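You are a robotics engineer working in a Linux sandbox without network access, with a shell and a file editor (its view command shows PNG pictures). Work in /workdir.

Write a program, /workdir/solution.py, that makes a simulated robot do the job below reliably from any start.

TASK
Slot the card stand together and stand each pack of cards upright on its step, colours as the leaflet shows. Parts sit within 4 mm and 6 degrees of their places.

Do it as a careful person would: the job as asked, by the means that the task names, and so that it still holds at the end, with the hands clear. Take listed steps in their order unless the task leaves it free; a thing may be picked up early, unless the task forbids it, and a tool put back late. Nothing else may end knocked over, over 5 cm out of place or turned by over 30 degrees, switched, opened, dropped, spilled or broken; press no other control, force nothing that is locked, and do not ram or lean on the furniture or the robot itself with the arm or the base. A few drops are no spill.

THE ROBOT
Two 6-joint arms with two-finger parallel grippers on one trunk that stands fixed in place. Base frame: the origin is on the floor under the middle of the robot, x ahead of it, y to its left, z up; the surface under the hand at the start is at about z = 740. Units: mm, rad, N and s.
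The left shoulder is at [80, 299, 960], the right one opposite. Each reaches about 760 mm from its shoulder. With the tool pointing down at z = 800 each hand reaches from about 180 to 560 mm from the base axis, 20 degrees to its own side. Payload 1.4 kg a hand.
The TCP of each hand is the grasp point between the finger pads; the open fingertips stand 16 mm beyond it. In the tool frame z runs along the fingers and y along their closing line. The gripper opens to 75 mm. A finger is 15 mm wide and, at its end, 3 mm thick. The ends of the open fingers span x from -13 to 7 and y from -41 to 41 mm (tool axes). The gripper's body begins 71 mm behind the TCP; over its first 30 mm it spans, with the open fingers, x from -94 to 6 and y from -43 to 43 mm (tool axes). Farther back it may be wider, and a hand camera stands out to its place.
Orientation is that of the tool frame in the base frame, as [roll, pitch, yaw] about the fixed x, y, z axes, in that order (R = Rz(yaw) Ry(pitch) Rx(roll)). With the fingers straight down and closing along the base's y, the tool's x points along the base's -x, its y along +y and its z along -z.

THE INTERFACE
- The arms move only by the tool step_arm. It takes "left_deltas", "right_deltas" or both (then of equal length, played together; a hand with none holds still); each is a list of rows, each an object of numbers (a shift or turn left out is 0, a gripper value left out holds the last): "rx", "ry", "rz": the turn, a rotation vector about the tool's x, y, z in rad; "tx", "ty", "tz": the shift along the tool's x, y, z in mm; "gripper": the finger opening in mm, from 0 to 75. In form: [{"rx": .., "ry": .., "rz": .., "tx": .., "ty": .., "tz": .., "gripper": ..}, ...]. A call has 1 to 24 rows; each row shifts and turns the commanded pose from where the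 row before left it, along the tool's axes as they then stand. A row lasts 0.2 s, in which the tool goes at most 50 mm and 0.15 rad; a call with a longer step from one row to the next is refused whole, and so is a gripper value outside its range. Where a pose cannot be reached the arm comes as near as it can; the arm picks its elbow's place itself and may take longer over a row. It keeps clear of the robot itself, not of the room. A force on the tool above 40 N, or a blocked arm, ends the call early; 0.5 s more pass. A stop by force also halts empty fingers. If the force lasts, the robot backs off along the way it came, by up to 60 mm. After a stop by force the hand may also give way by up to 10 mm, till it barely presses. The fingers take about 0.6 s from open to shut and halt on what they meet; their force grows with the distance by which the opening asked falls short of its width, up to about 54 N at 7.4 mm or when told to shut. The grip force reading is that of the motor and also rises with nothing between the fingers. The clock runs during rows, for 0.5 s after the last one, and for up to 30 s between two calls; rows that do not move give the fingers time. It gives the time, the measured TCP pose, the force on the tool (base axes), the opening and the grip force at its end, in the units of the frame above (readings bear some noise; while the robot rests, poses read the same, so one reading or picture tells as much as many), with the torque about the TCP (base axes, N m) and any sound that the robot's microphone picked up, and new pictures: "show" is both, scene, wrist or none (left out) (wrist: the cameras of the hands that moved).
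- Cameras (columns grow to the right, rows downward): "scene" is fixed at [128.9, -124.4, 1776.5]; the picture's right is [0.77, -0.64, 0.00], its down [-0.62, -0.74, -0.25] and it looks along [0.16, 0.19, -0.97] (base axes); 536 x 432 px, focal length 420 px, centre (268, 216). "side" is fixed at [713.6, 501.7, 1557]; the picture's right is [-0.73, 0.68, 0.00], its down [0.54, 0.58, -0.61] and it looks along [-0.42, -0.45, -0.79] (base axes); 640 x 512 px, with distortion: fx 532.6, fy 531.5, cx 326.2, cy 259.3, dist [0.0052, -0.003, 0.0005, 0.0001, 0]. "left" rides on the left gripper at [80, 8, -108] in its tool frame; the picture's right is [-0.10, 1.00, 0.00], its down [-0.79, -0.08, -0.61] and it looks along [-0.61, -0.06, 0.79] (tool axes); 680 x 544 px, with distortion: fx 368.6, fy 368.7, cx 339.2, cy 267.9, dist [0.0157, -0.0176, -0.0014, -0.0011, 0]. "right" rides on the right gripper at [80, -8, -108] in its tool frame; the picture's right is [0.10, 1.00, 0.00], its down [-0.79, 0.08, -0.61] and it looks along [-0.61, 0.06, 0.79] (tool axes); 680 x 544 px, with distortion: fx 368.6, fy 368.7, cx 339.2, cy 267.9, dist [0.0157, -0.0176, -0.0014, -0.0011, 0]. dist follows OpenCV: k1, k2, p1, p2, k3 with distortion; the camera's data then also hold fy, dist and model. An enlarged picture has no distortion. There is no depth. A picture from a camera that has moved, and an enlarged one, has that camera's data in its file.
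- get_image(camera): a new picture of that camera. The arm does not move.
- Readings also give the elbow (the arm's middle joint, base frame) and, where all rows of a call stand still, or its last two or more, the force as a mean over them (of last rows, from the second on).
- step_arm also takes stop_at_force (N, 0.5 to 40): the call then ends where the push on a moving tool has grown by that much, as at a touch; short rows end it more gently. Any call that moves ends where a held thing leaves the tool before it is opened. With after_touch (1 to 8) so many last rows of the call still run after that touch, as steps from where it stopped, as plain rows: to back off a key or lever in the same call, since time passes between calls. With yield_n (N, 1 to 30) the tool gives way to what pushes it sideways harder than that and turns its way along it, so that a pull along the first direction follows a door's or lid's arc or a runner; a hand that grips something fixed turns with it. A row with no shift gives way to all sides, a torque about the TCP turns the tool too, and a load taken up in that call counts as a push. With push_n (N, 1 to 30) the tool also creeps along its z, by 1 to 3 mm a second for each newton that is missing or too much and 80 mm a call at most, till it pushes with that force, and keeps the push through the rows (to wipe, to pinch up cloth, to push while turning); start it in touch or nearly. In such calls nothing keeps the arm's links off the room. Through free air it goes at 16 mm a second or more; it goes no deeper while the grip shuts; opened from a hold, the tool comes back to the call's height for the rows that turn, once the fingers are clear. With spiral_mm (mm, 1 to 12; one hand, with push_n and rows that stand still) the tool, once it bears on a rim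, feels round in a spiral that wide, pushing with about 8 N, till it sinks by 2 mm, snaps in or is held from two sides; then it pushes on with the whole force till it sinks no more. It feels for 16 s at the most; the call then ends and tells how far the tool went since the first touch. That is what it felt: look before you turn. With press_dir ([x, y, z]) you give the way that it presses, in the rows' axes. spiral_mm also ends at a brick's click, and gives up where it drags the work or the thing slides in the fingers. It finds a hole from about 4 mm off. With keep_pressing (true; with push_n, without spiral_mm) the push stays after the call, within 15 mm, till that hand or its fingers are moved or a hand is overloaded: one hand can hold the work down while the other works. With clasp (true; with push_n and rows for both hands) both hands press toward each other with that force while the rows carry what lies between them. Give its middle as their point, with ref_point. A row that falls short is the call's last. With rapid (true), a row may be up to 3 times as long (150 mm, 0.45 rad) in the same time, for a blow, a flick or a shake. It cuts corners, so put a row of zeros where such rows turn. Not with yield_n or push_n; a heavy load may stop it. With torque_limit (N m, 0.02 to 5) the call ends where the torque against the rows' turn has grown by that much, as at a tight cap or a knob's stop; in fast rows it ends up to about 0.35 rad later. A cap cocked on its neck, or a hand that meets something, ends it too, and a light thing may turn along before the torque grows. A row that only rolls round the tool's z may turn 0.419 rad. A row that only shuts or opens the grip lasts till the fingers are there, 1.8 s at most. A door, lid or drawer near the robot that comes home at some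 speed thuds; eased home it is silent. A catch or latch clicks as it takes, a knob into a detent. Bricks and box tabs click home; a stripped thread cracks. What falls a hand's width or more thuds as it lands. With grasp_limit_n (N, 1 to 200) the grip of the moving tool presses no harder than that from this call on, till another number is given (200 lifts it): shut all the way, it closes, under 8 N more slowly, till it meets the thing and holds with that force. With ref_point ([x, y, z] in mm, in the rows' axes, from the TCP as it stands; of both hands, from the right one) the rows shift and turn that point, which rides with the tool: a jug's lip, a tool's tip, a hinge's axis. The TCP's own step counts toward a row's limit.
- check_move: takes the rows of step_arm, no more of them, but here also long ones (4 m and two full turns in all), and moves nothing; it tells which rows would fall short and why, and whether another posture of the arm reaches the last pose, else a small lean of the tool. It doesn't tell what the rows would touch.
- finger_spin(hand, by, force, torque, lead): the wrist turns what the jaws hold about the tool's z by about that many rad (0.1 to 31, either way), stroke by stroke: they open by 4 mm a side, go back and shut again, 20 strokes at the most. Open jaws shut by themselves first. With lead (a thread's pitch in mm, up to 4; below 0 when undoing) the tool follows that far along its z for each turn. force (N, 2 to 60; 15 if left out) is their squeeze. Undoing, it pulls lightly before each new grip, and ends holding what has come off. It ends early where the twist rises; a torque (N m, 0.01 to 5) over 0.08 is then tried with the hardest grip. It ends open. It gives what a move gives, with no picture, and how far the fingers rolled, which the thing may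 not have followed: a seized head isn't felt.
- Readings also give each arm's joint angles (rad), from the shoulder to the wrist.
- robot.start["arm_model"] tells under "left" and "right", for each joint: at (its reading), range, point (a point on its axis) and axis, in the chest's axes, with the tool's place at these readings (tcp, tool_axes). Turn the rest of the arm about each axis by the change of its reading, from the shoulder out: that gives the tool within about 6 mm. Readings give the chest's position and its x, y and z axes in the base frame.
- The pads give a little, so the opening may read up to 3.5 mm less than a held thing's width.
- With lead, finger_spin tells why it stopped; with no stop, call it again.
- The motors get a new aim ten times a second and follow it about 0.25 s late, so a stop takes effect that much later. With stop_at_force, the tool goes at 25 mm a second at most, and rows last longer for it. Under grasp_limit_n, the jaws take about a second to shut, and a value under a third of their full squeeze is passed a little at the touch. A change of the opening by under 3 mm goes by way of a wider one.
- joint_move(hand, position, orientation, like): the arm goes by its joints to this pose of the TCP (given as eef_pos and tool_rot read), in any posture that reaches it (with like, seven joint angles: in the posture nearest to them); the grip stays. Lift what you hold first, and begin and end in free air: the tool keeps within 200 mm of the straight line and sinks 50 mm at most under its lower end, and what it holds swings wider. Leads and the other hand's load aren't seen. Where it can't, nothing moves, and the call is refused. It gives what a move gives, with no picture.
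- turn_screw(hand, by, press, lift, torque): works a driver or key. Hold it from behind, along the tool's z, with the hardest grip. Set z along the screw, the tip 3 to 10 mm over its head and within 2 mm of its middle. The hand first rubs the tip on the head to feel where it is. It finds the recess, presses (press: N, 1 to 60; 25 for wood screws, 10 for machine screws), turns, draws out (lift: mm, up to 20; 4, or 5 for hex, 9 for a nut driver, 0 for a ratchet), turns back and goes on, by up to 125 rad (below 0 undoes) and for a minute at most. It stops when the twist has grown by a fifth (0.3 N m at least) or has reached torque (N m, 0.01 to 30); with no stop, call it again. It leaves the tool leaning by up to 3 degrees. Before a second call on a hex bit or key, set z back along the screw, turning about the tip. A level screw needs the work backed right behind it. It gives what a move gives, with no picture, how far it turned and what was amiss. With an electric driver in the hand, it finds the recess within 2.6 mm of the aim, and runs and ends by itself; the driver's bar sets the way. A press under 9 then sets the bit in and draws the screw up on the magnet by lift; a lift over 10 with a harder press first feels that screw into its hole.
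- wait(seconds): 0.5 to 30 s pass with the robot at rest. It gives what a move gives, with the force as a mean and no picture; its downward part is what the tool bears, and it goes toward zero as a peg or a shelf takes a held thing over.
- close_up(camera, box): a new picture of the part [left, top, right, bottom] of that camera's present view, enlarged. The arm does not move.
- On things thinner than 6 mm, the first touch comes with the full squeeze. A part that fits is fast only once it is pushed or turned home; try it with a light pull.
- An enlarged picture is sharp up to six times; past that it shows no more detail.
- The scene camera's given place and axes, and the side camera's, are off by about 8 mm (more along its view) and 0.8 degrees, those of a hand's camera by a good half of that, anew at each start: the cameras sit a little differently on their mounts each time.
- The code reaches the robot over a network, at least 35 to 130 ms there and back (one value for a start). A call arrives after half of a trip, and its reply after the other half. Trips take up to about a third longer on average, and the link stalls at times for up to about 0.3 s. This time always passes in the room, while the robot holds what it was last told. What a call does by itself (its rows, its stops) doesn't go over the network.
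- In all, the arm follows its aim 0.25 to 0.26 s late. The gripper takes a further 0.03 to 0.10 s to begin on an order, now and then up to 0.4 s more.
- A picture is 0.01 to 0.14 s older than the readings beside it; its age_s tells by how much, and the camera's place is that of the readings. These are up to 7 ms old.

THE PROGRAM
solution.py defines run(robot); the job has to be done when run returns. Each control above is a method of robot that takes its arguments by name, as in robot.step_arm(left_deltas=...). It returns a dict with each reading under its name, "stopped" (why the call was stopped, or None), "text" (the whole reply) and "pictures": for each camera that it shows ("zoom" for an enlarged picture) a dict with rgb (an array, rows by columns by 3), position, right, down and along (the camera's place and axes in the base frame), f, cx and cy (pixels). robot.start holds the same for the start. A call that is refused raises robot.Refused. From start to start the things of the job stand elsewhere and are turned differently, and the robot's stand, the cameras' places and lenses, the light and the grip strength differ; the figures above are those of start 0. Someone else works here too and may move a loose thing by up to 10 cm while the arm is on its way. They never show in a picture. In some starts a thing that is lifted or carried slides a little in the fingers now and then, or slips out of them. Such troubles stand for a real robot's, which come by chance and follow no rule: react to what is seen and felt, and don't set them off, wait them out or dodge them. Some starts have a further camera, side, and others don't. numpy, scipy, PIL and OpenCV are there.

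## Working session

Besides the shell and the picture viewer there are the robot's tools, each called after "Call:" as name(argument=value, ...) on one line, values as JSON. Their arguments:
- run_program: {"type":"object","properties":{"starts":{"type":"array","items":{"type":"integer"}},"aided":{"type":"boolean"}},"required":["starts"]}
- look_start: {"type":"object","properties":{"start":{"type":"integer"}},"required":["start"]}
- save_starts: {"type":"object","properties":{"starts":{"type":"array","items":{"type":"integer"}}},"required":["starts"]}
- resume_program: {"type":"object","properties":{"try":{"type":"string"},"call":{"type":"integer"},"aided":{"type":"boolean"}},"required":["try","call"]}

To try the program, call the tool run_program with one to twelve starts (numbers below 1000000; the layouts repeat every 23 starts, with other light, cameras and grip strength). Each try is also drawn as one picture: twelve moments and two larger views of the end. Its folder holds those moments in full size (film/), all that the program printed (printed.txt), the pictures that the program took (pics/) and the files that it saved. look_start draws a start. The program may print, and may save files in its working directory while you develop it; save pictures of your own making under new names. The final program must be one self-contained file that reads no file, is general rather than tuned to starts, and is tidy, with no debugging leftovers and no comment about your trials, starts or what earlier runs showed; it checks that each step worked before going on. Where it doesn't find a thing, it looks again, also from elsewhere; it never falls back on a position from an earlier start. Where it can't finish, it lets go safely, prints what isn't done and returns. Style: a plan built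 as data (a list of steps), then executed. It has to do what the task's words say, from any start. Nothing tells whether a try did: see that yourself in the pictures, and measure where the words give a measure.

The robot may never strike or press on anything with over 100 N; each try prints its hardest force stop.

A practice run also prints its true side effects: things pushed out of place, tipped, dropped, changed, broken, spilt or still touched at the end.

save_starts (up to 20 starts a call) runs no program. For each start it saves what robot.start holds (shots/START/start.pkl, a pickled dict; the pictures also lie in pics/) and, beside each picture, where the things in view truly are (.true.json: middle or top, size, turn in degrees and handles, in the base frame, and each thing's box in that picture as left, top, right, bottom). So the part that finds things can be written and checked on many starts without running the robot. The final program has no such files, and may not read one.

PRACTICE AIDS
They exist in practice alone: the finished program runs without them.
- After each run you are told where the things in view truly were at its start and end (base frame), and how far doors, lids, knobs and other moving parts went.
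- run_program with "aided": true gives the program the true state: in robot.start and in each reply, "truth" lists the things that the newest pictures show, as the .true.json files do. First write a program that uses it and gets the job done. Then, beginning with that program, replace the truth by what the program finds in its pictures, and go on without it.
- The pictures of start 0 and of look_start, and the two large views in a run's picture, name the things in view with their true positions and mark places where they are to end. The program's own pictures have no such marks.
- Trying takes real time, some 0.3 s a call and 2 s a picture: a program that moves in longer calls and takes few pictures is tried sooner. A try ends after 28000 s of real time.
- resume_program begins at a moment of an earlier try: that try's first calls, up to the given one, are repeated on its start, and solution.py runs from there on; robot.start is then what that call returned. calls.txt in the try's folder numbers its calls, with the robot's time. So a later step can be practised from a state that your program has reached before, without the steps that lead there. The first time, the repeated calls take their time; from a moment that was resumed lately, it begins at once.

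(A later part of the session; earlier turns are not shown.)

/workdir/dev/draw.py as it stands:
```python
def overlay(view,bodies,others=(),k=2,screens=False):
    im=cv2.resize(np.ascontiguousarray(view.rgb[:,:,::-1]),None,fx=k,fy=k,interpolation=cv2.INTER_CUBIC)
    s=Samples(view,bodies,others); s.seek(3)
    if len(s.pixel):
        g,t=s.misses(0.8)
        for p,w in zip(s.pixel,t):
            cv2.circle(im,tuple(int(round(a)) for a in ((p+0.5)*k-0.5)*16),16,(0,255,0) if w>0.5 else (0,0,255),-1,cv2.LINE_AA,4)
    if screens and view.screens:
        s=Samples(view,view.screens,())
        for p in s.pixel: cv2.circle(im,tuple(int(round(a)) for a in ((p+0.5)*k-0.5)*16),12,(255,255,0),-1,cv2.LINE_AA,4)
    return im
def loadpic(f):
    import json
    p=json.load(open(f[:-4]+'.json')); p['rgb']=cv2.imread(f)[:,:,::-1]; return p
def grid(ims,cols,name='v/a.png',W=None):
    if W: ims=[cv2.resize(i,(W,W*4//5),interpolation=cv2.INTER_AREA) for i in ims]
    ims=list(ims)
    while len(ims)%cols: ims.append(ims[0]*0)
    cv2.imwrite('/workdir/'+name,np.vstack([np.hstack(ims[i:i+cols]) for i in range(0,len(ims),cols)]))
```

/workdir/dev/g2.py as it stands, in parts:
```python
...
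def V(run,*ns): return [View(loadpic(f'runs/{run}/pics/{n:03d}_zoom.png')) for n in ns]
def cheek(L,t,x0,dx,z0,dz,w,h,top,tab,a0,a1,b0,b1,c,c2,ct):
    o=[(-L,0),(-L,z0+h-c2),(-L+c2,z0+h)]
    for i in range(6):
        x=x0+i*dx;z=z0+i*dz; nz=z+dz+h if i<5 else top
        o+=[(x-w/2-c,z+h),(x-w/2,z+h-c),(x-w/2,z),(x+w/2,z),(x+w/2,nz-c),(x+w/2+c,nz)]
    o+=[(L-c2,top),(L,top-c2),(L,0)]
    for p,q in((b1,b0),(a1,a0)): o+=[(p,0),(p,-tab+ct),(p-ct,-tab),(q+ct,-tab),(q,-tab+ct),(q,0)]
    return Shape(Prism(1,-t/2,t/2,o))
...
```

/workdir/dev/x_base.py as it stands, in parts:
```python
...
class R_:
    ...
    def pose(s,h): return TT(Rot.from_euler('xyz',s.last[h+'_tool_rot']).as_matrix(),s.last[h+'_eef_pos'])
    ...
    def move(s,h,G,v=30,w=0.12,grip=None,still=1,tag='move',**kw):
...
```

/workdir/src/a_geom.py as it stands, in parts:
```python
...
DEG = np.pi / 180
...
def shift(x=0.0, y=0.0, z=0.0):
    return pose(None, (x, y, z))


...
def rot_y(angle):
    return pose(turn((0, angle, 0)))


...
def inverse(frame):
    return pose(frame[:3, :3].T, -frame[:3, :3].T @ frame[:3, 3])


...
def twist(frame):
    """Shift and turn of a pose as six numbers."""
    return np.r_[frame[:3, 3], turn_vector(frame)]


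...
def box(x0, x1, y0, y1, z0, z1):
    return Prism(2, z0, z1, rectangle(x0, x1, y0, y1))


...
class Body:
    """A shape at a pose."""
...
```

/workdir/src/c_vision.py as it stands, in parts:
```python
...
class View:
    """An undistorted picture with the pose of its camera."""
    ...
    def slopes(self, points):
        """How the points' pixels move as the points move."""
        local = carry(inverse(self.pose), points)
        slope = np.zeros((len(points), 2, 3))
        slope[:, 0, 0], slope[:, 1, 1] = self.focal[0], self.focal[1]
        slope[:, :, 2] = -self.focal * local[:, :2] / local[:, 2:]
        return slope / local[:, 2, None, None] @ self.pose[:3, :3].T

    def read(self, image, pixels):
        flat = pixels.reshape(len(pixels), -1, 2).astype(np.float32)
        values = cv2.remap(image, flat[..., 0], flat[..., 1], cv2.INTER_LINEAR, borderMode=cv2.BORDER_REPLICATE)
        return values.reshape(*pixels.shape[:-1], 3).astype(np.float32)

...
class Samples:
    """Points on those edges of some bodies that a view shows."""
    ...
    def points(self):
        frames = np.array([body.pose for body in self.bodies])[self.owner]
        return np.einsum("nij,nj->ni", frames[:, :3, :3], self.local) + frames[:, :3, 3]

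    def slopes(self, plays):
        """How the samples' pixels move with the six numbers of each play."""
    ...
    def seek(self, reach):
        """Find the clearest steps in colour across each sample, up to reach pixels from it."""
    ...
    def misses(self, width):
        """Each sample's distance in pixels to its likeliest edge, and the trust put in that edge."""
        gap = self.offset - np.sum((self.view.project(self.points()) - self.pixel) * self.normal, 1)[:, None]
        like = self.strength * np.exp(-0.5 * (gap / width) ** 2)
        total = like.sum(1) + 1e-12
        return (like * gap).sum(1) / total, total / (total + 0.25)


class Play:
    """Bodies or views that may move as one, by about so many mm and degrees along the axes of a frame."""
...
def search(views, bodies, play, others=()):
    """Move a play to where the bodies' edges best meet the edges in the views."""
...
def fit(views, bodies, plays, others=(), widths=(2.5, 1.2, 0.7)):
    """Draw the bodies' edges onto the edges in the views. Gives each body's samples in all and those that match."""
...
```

View /workdir/v/b.png

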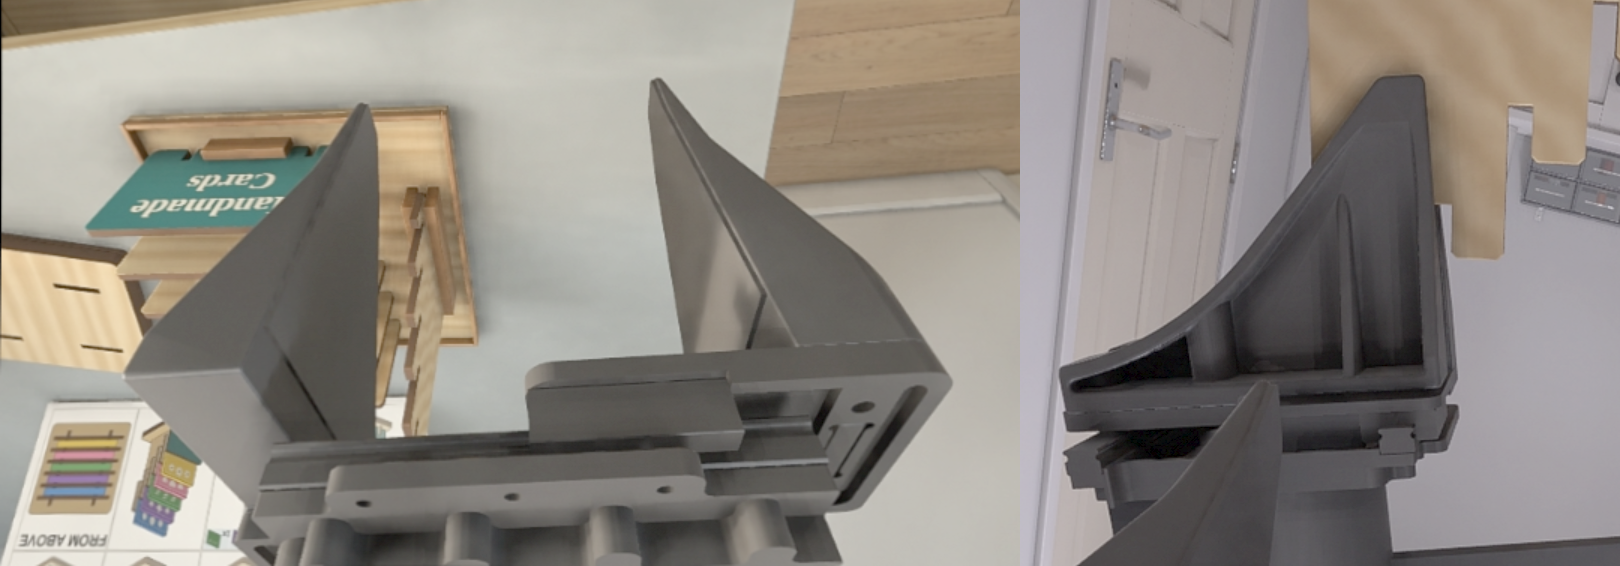

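```bash
cd /workdir; cat > dev/g4.py <<'E'
__name__='x'
exec(open('dev/g2.py').read())
import pickle
def back(v,T,px,ax,lev):
    C=inverse(T)@v.pose; d=np.c_[(np.array(px)-v.centre)/v.focal,np.ones(len(px))]@C[:3,:3].T
    return C[:3,3]+d*((lev-C[ax,3])/d[:,ax])[:,None]
def tool(d,h): return pose(Rotation.from_euler('xyz',d[h+'_tool_rot']).as_matrix(),d[h+'_eef_pos'])
d=pickle.load(open('shots/8/start.pkl','rb')); v=View(d['pictures']['left']); T=tool(d,'left')
f=lambda a:(np.array(a)+(0,250))/1.5
print(back(v,T,f([(652,80),(650,100),(651,130),(683,350),(797,347)]),1,37.5).tolist().__repr__()[:0],back(v,T,f([(652,80),(650,100),(651,130),(683,350),(797,347)]),1,37.5).ravel())
print(back(v,T,f([(367,105),(377,130),(378,170),(375,438),(243,368)]),1,-37.5).ravel())
print(back(v,T,f([(663,82),(708,137),(857,252),(920,338),(950,378),(527,370)]),0,6.5).ravel())
print(back(v,T,f([(356,107),(325,152),(262,222),(150,322),(125,375)]),0,6.5).ravel())
for h in('left','right'):
    print(h,np.round(np.mean([inverse(tool(d,h))@View(d['pictures'][h]).pose for d in [pickle.load(open(f'shots/{s}/start.pkl','rb')) for s in range(10)]],0),4)[:3].tolist())
# side outline against the held cheek
P=dict(L=66,t=6,x0=-52.5,dx=21,z0=15,dz=26,w=6.6,h=14,top=169,tab=12,a0=-56,a1=-36,b0=18,b1=56,c=1.5,c2=.1,ct=1.5)
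v=V('007_start11',14)[0]; b=Body('c',cheek(**P),shift(381,197,963)@rot_y(-12*DEG)@shift(0,0,-72))
for k in(1,.3): search([v],[b],Play([b],b.pose@shift(0,0,70),15*k,4*k))
print(fit([v],[b],[Play([b],b.pose,10,5)]).values())
f=lambda a:(np.array(a)+(-1020,250))/1.5
print(back(v,b.pose,f([(1422,76),(1379,77),(1355,110),(1285,205),(1220,283),(1150,335)]),1,-5).ravel())
print(back(v,b.pose,f([(1440,385),(1062,392),(1425,450),(1068,470)]),1,-28).ravel())
E
python3 dev/g4.py
```

```text
 [  4.08  37.5   16.81  -2.49  37.5   17.47  -9.91  37.5   14.01 -41.44  37.5  -32.46  15.32  37.5  -68.1 ]
[  4.67 -37.5   15.34  -4.83 -37.5   17.21 -12.4  -37.5    8.9  -51.13 -37.5  -45.14  11.48 -37.5  -64.26]
[  6.5   38.97  11.46   6.5   43.3  -12.29   6.5   57.83 -46.21   6.5   58.63 -62.35   6.5   59.02 -68.41   6.5    2.94 -63.99]
[  6.5  -39.2   11.85   6.5  -42.43  -6.7    6.5  -49.48 -28.77   6.5  -60.85 -51.45   6.5  -59.71 -61.17]
left [[-0.0976, -0.787, -0.6092, 79.9165], [0.9952, -0.077, -0.06, 7.8846], [0.0003, -0.6121, 0.7907, -108.0471]]
right [[0.098, -0.7869, -0.6092, 79.8663], [0.9952, 0.0776, 0.0599, -8.067], [0.0001, -0.6122, 0.7907, -108.3871]]
dict_values([array([357, 288])])
[ 36.38  -5.    87.41  47.54  -5.    88.18  53.87  -5.    96.48  72.99  -5.   121.26  91.54  -5.   142.73 111.81  -5.   157.92]
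[ 28.84 -28.   163.98 127.48 -28.   170.05  32.61 -28.   181.81 128.09 -28.   191.32]
```

```bash
cd /workdir; cat > dev/g5.py <<'E'
__name__='x'
exec(open('dev/g2.py').read())
import pickle
def tool(d,h): return pose(Rotation.from_euler('xyz',d[h+'_tool_rot']).as_matrix(),d[h+'_eef_pos'])
class Wire:
    def __init__(s,segs):
        segs=np.array(segs,float); n=np.tile([[.6,0,-.8]],(len(segs),2,1)); s.edges=np.concatenate([segs,n],1); s.prisms=[box(500,501,500,501,500,501)]
def fingers(w,iy0,iy1,iz0,iz1,tz,oy0,oy1,oy2,oy3,ox):
    S=[]
    for s in(1,-1):
        for a,b in [((-10,iy0,iz0),(-38,iy1,iz1)),((-6,0.6,tz),(-6,2.7,tz)),((ox,oy0,10),(ox,oy1,-4)),((ox,oy2,-14),(ox,oy3,-42))]:
            S.append([(p[0],s*(p[1]+w/2),p[2]) for p in(a,b)])
    return Wire(S)
P=dict(iy0=0,iy1=0,iz0=12,iz1=-27,tz=18,oy0=1.9,oy1=4.3,oy2=6.8,oy3=18.3,ox=6.5)
G=[]
for s in range(32):
    d=pickle.load(open(f'shots/{s}/start.pkl','rb'))
    for h in('left','right'):
        v=View(d['pictures'][h]); v.pose=inverse(tool(d,h))@v.pose; v.w=d[h+'_grip_width']; G.append([v])
for r in('006_start11','008_start34','008_start57'):
    L=pickle.load(open(f'runs/{r}/log.pkl','rb'))
    for h in('left','right'):
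        vs=[]
        for e in L:
            if h in e['r'].get('pictures',{}):
                v=View(e['r']['pictures'][h]); v.pose=G[h=='right'][0].pose.copy(); v.w=e['last'][h+'_grip_width']
                if v.w>20: vs.append(v)
        G.append(vs)
names=list(P); P0=dict(P); T=[np.eye(4) for g in G]
sig=np.array([.3,.3,2,2,2,2,2,2,2,2])
for it,w in enumerate((3,3,2,2,1.5,1.5,1,1,1,1,1,1)):
    n=6*len(G)+len(names); H=np.eye(n); g=np.zeros(n); H[-len(names):,-len(names):]=np.diag(1/sig**2); g[-len(names):]=[(P0[k]-P[k]) for k in names]/sig**2; pls=[]
    for i,vs in enumerate(G):
        bs=[Body('f',fingers(v.w,**P),T[i]) for v in vs]; pl=Play(bs,vs[0].pose,2.5,.3)
        if it in(0,4): search(vs[:1],bs[:1],Play(bs,vs[0].pose,3,.01))
        pls.append((pl,bs)); g[6*i:6*i+6]-=twist(inverse(pl.frame)@bs[0].pose@pl.frame)/pl.sigma
        for v,b in zip(vs,bs):
            dE=[(fingers(v.w,**{**P,k:P[k]+0.01}).edges-b.shape.edges)/0.01 for k in names]
            s=Samples(v,[b],(),3.0); s.seek(int(2.5*w+2)); gap,tr=s.misses(w)
            J=np.zeros((len(gap),n)); J[:,6*i:6*i+6]=np.einsum('ni,nij->nj',s.normal,s.slopes([pl]))
            S=np.einsum('ni,nij->nj',s.normal,v.slopes(s.points()))@b.pose[:3,:3]
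            e=s.source[:,0].astype(int);t=s.source[:,1:]
            for j,d in enumerate(dE): J[:,6*len(G)+j]=np.sum(S*(d[e,0]*(1-t)+d[e,1]*t),1)
            H+=(J.T*tr)@J; g+=(J.T*tr)@gap
    x=np.linalg.solve(H,g)
    for i,(pl,bs) in enumerate(pls): pl.move(x[6*i:6*i+6]); T[i]=bs[0].pose
    for j,k in enumerate(names): P[k]+=x[6*len(G)+j]
print({k:round(float(v),2) for k,v in P.items()})
A=np.array([t[:3,3] for t in T]); print(A.mean(0),A.std(0)); print(A[22:24],A[64:])
ims=[overlay(vs[0],bs[:1],k=2)[380:900,380:1080] for vs,(pl,bs) in list(zip(G,pls))[:4]]
grid(ims,2)
E
python3 dev/g5.py
```

```text
{'iy0': -0.4, 'iy1': 1.04, 'iz0': 8.49, 'iz1': -23.39, 'tz': 18.93, 'oy0': 2.86, 'oy1': 5.34, 'oy2': 7.22, 'oy3': 18.93, 'ox': 6.48}
[ 0.11 -0.19  0.04] [4.48 2.73 5.28]
[[ 2.64 -0.   -2.27]
 [-1.32 -0.54  2.36]] [[ 3.3   0.08 -2.29]
 [-3.92 -2.    2.12]
 [ 5.43  1.06  1.17]
 [ 3.38  2.62 -7.39]
 [-1.61 -2.65  1.61]
 [-0.99 -3.87 -3.72]]
```

View /workdir/v/a.png

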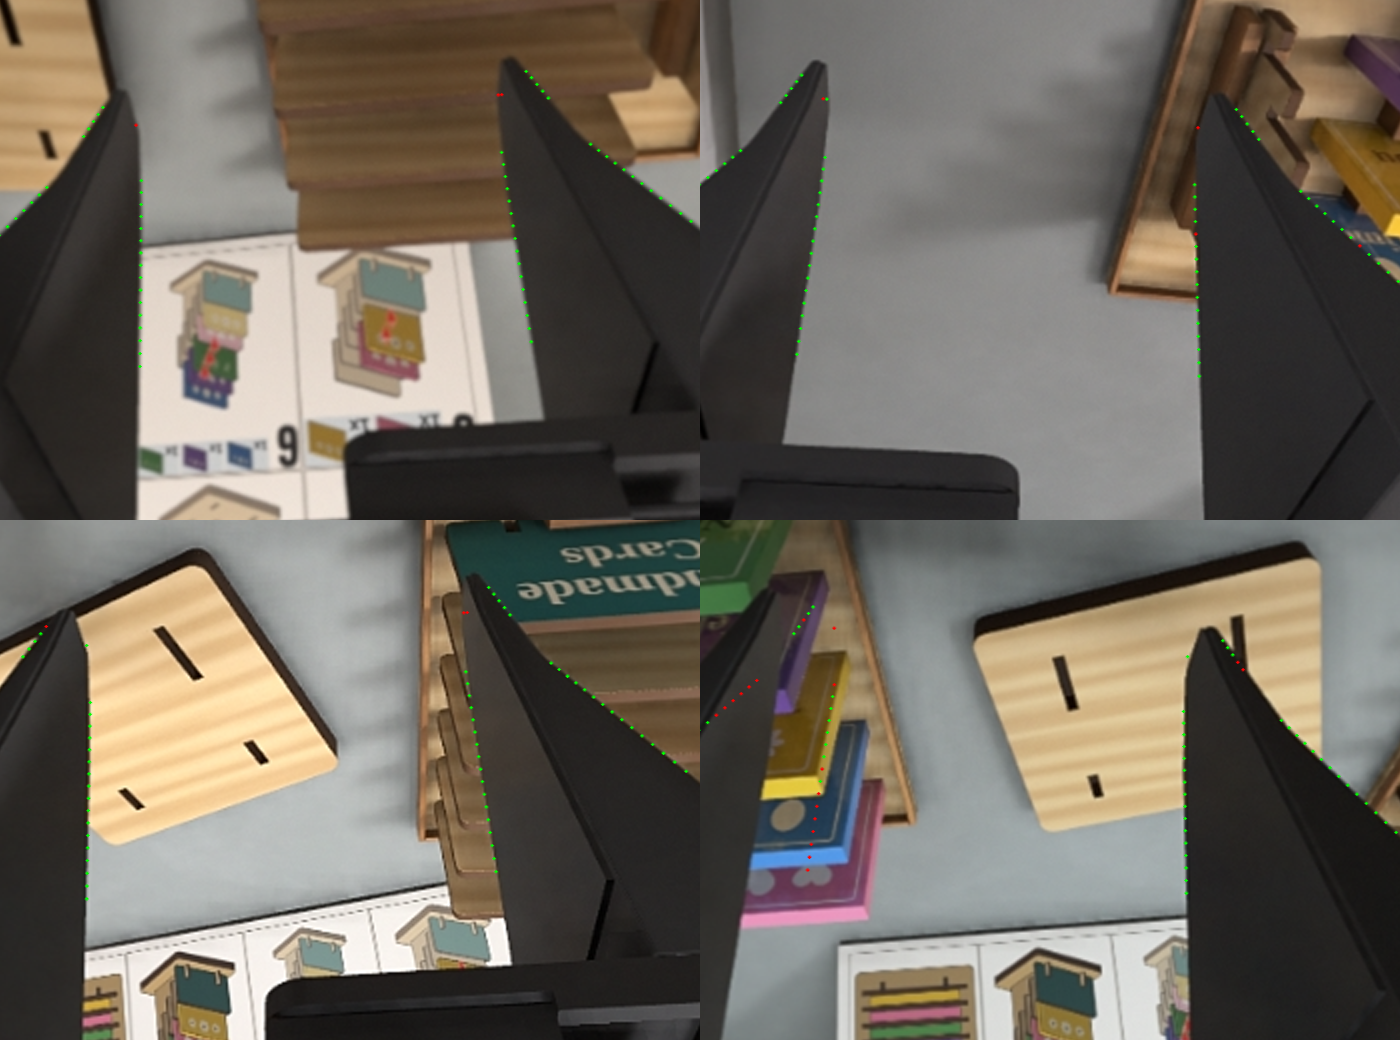

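```bash
cd /workdir; ls; ls dev src runs; cat src/a_geom.py
```

```text
dev
pics
runs
shots
solution.py
src
start0
v
dev:
draw.py
f1.pkl
f1.py
f1b.py
f2.py
g1.py
g2.py
g3.py
g4.py
g5.py
k.py
ls.py
mont.py
x1.py
x2.py
x3.py
x4.py
x5.py
x_base.py

runs:
003_start4
004_start4
005_start4
006_start11
007_start11
008_start11
008_start34
008_start57
009_start11
010_start11
011_start11
011_start34
011_start57

src:
a_geom.py
c_vision.py
import cv2
import numpy as np
from scipy.spatial.transform import Rotation

DEG = np.pi / 180


# ---------------------------------------------------------------- poses

def turn(vector):
    return cv2.Rodrigues(np.asarray(vector, float))[0]


def turn_vector(matrix):
    return Rotation.from_matrix(matrix[:3, :3]).as_rotvec()


def pose(rotation=None, place=(0, 0, 0)):
    result = np.eye(4)
    result[:3, 3] = place
    if rotation is not None:
        result[:3, :3] = rotation[:3, :3]
    return result


def shift(x=0.0, y=0.0, z=0.0):
    return pose(None, (x, y, z))


def rot_x(angle):
    return pose(turn((angle, 0, 0)))


def rot_y(angle):
    return pose(turn((0, angle, 0)))


def rot_z(angle):
    return pose(turn((0, 0, angle)))


def inverse(frame):
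    return pose(frame[:3, :3].T, -frame[:3, :3].T @ frame[:3, 3])


def carry(frame, points):
    return np.asarray(points, float) @ frame[:3, :3].T + frame[:3, 3]


def yaw_of(frame):
    return np.arctan2(frame[1, 0], frame[0, 0])


def wrap(angle):
    return (angle + np.pi) % (2 * np.pi) - np.pi


def unit(vectors):
    return vectors / np.maximum(np.linalg.norm(vectors, axis=-1, keepdims=True), 1e-9)


def twist(frame):
    """Shift and turn of a pose as six numbers."""
    return np.r_[frame[:3, 3], turn_vector(frame)]


def untwist(six):
    return pose(turn(six[3:]), six[:3])


# ---------------------------------------------------------------- solids

class Prism:
    """An outline, with holes, drawn out along one axis. The outline uses the other two axes in their order."""
    CELL = 0.2

    def __init__(self, axis, low, high, outline, *holes):
        self.axis, self.flat = axis, [k for k in range(3) if k != axis]
        self.loops = [np.array(loop, float) for loop in (outline, *holes)]
        self.low = self.lift(self.loops[0].min(0)[None], low)[0]
        self.high = self.lift(self.loops[0].max(0)[None], high)[0]
        cells = [np.round((loop - self.low[self.flat]) / self.CELL * 16).astype(np.int32) for loop in self.loops]
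        mask = np.zeros(cells[0].max(0)[::-1] // 16 + 2, np.uint8)
        cv2.fillPoly(mask, cells, 1, shift=4)
        self.mask = cv2.erode(mask, np.ones((3, 3), np.uint8)).astype(bool)

    def lift(self, points, level):
        result = np.full((len(points), 3), float(level))
        result[:, self.flat] = points
        return result

    def edges(self):
        """Start, end and the two face normals of every sharp edge."""
        found = []
        ends = (self.low[self.axis], self.high[self.axis])
        for index, loop in enumerate(self.loops):
            after = np.roll(loop, -1, 0)
            sense = np.sign(np.sum(loop[:, 0] * after[:, 1] - loop[:, 1] * after[:, 0])) * (-1 if index else 1)
            side = self.lift(unit(after - loop)[:, ::-1] * (sense, -sense), 0)
            for level, way in zip(ends, (-1, 1)):
                found.append(np.stack([self.lift(loop, level), self.lift(after, level),
                                       self.lift(loop * 0, way), side], 1))
            before = np.roll(side, 1, 0)
            sharp = np.sum(side * before, 1) < 0.75
            found.append(np.stack([self.lift(loop, ends[0]), self.lift(loop, ends[1]), before, side], 1)[sharp])
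        return np.concatenate(found)

    def hides(self, eye, points):
        """Which of the points' lines of sight pass through the prism."""
        ray = eye - points
        ray[np.abs(ray) < 1e-9] = 1e-9
        first, second = (self.low + 0.05 - points) / ray, (self.high - 0.05 - points) / ray
        enter = np.maximum(np.minimum(first, second).max(1), 0)
        leave = np.minimum(np.maximum(first, second).min(1), 1)
        hidden = leave > enter
        if hidden.any():
            share = enter[hidden, None] + (leave - enter)[hidden, None] * np.linspace(0, 1, 9)
            spots = points[hidden][:, None, self.flat] + share[..., None] * ray[hidden][:, None, self.flat]
            cell = np.round((spots - self.low[self.flat]) / self.CELL).astype(int)
            hidden[hidden] = self.mask[cell[..., 1], cell[..., 0]].any(1)
        return hidden


def rectangle(u0, u1, v0, v1):
    return [(u0, v0), (u1, v0), (u1, v1), (u0, v1)]


def box(x0, x1, y0, y1, z0, z1):
    return Prism(2, z0, z1, rectangle(x0, x1, y0, y1))


def corner(u, v, radius, quarter):
    """A rounded corner about (u, v); quarter 0 faces +u +v and the others follow anticlockwise."""
    angles = (quarter + np.linspace(0, 1, 5)) * np.pi / 2
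    return list(zip(u + radius * np.cos(angles), v + radius * np.sin(angles)))


class Shape:
    """A rigid thing made of prisms."""

    def __init__(self, *prisms):
        self.prisms = prisms
        self.edges = np.concatenate([prism.edges() for prism in prisms])
        self.low = np.min([prism.low for prism in prisms], 0)
        self.high = np.max([prism.high for prism in prisms], 0)
        self.corners = np.array([(x, y, z) for x in (self.low[0], self.high[0]) for y in (self.low[1], self.high[1])
                                 for z in (self.low[2], self.high[2])])


class Body:
    """A shape at a pose."""

    def __init__(self, name, shape, frame=None):
        self.name, self.shape = name, shape
        self.pose = np.eye(4) if frame is None else frame

    def corners(self):
        return carry(self.pose, self.shape.corners)

    def hides(self, eye, points):
        back = inverse(self.pose)
        eye, points = carry(back, eye), carry(back, points)
        return np.any([prism.hides(eye, points) for prism in self.shape.prisms], 0)
```

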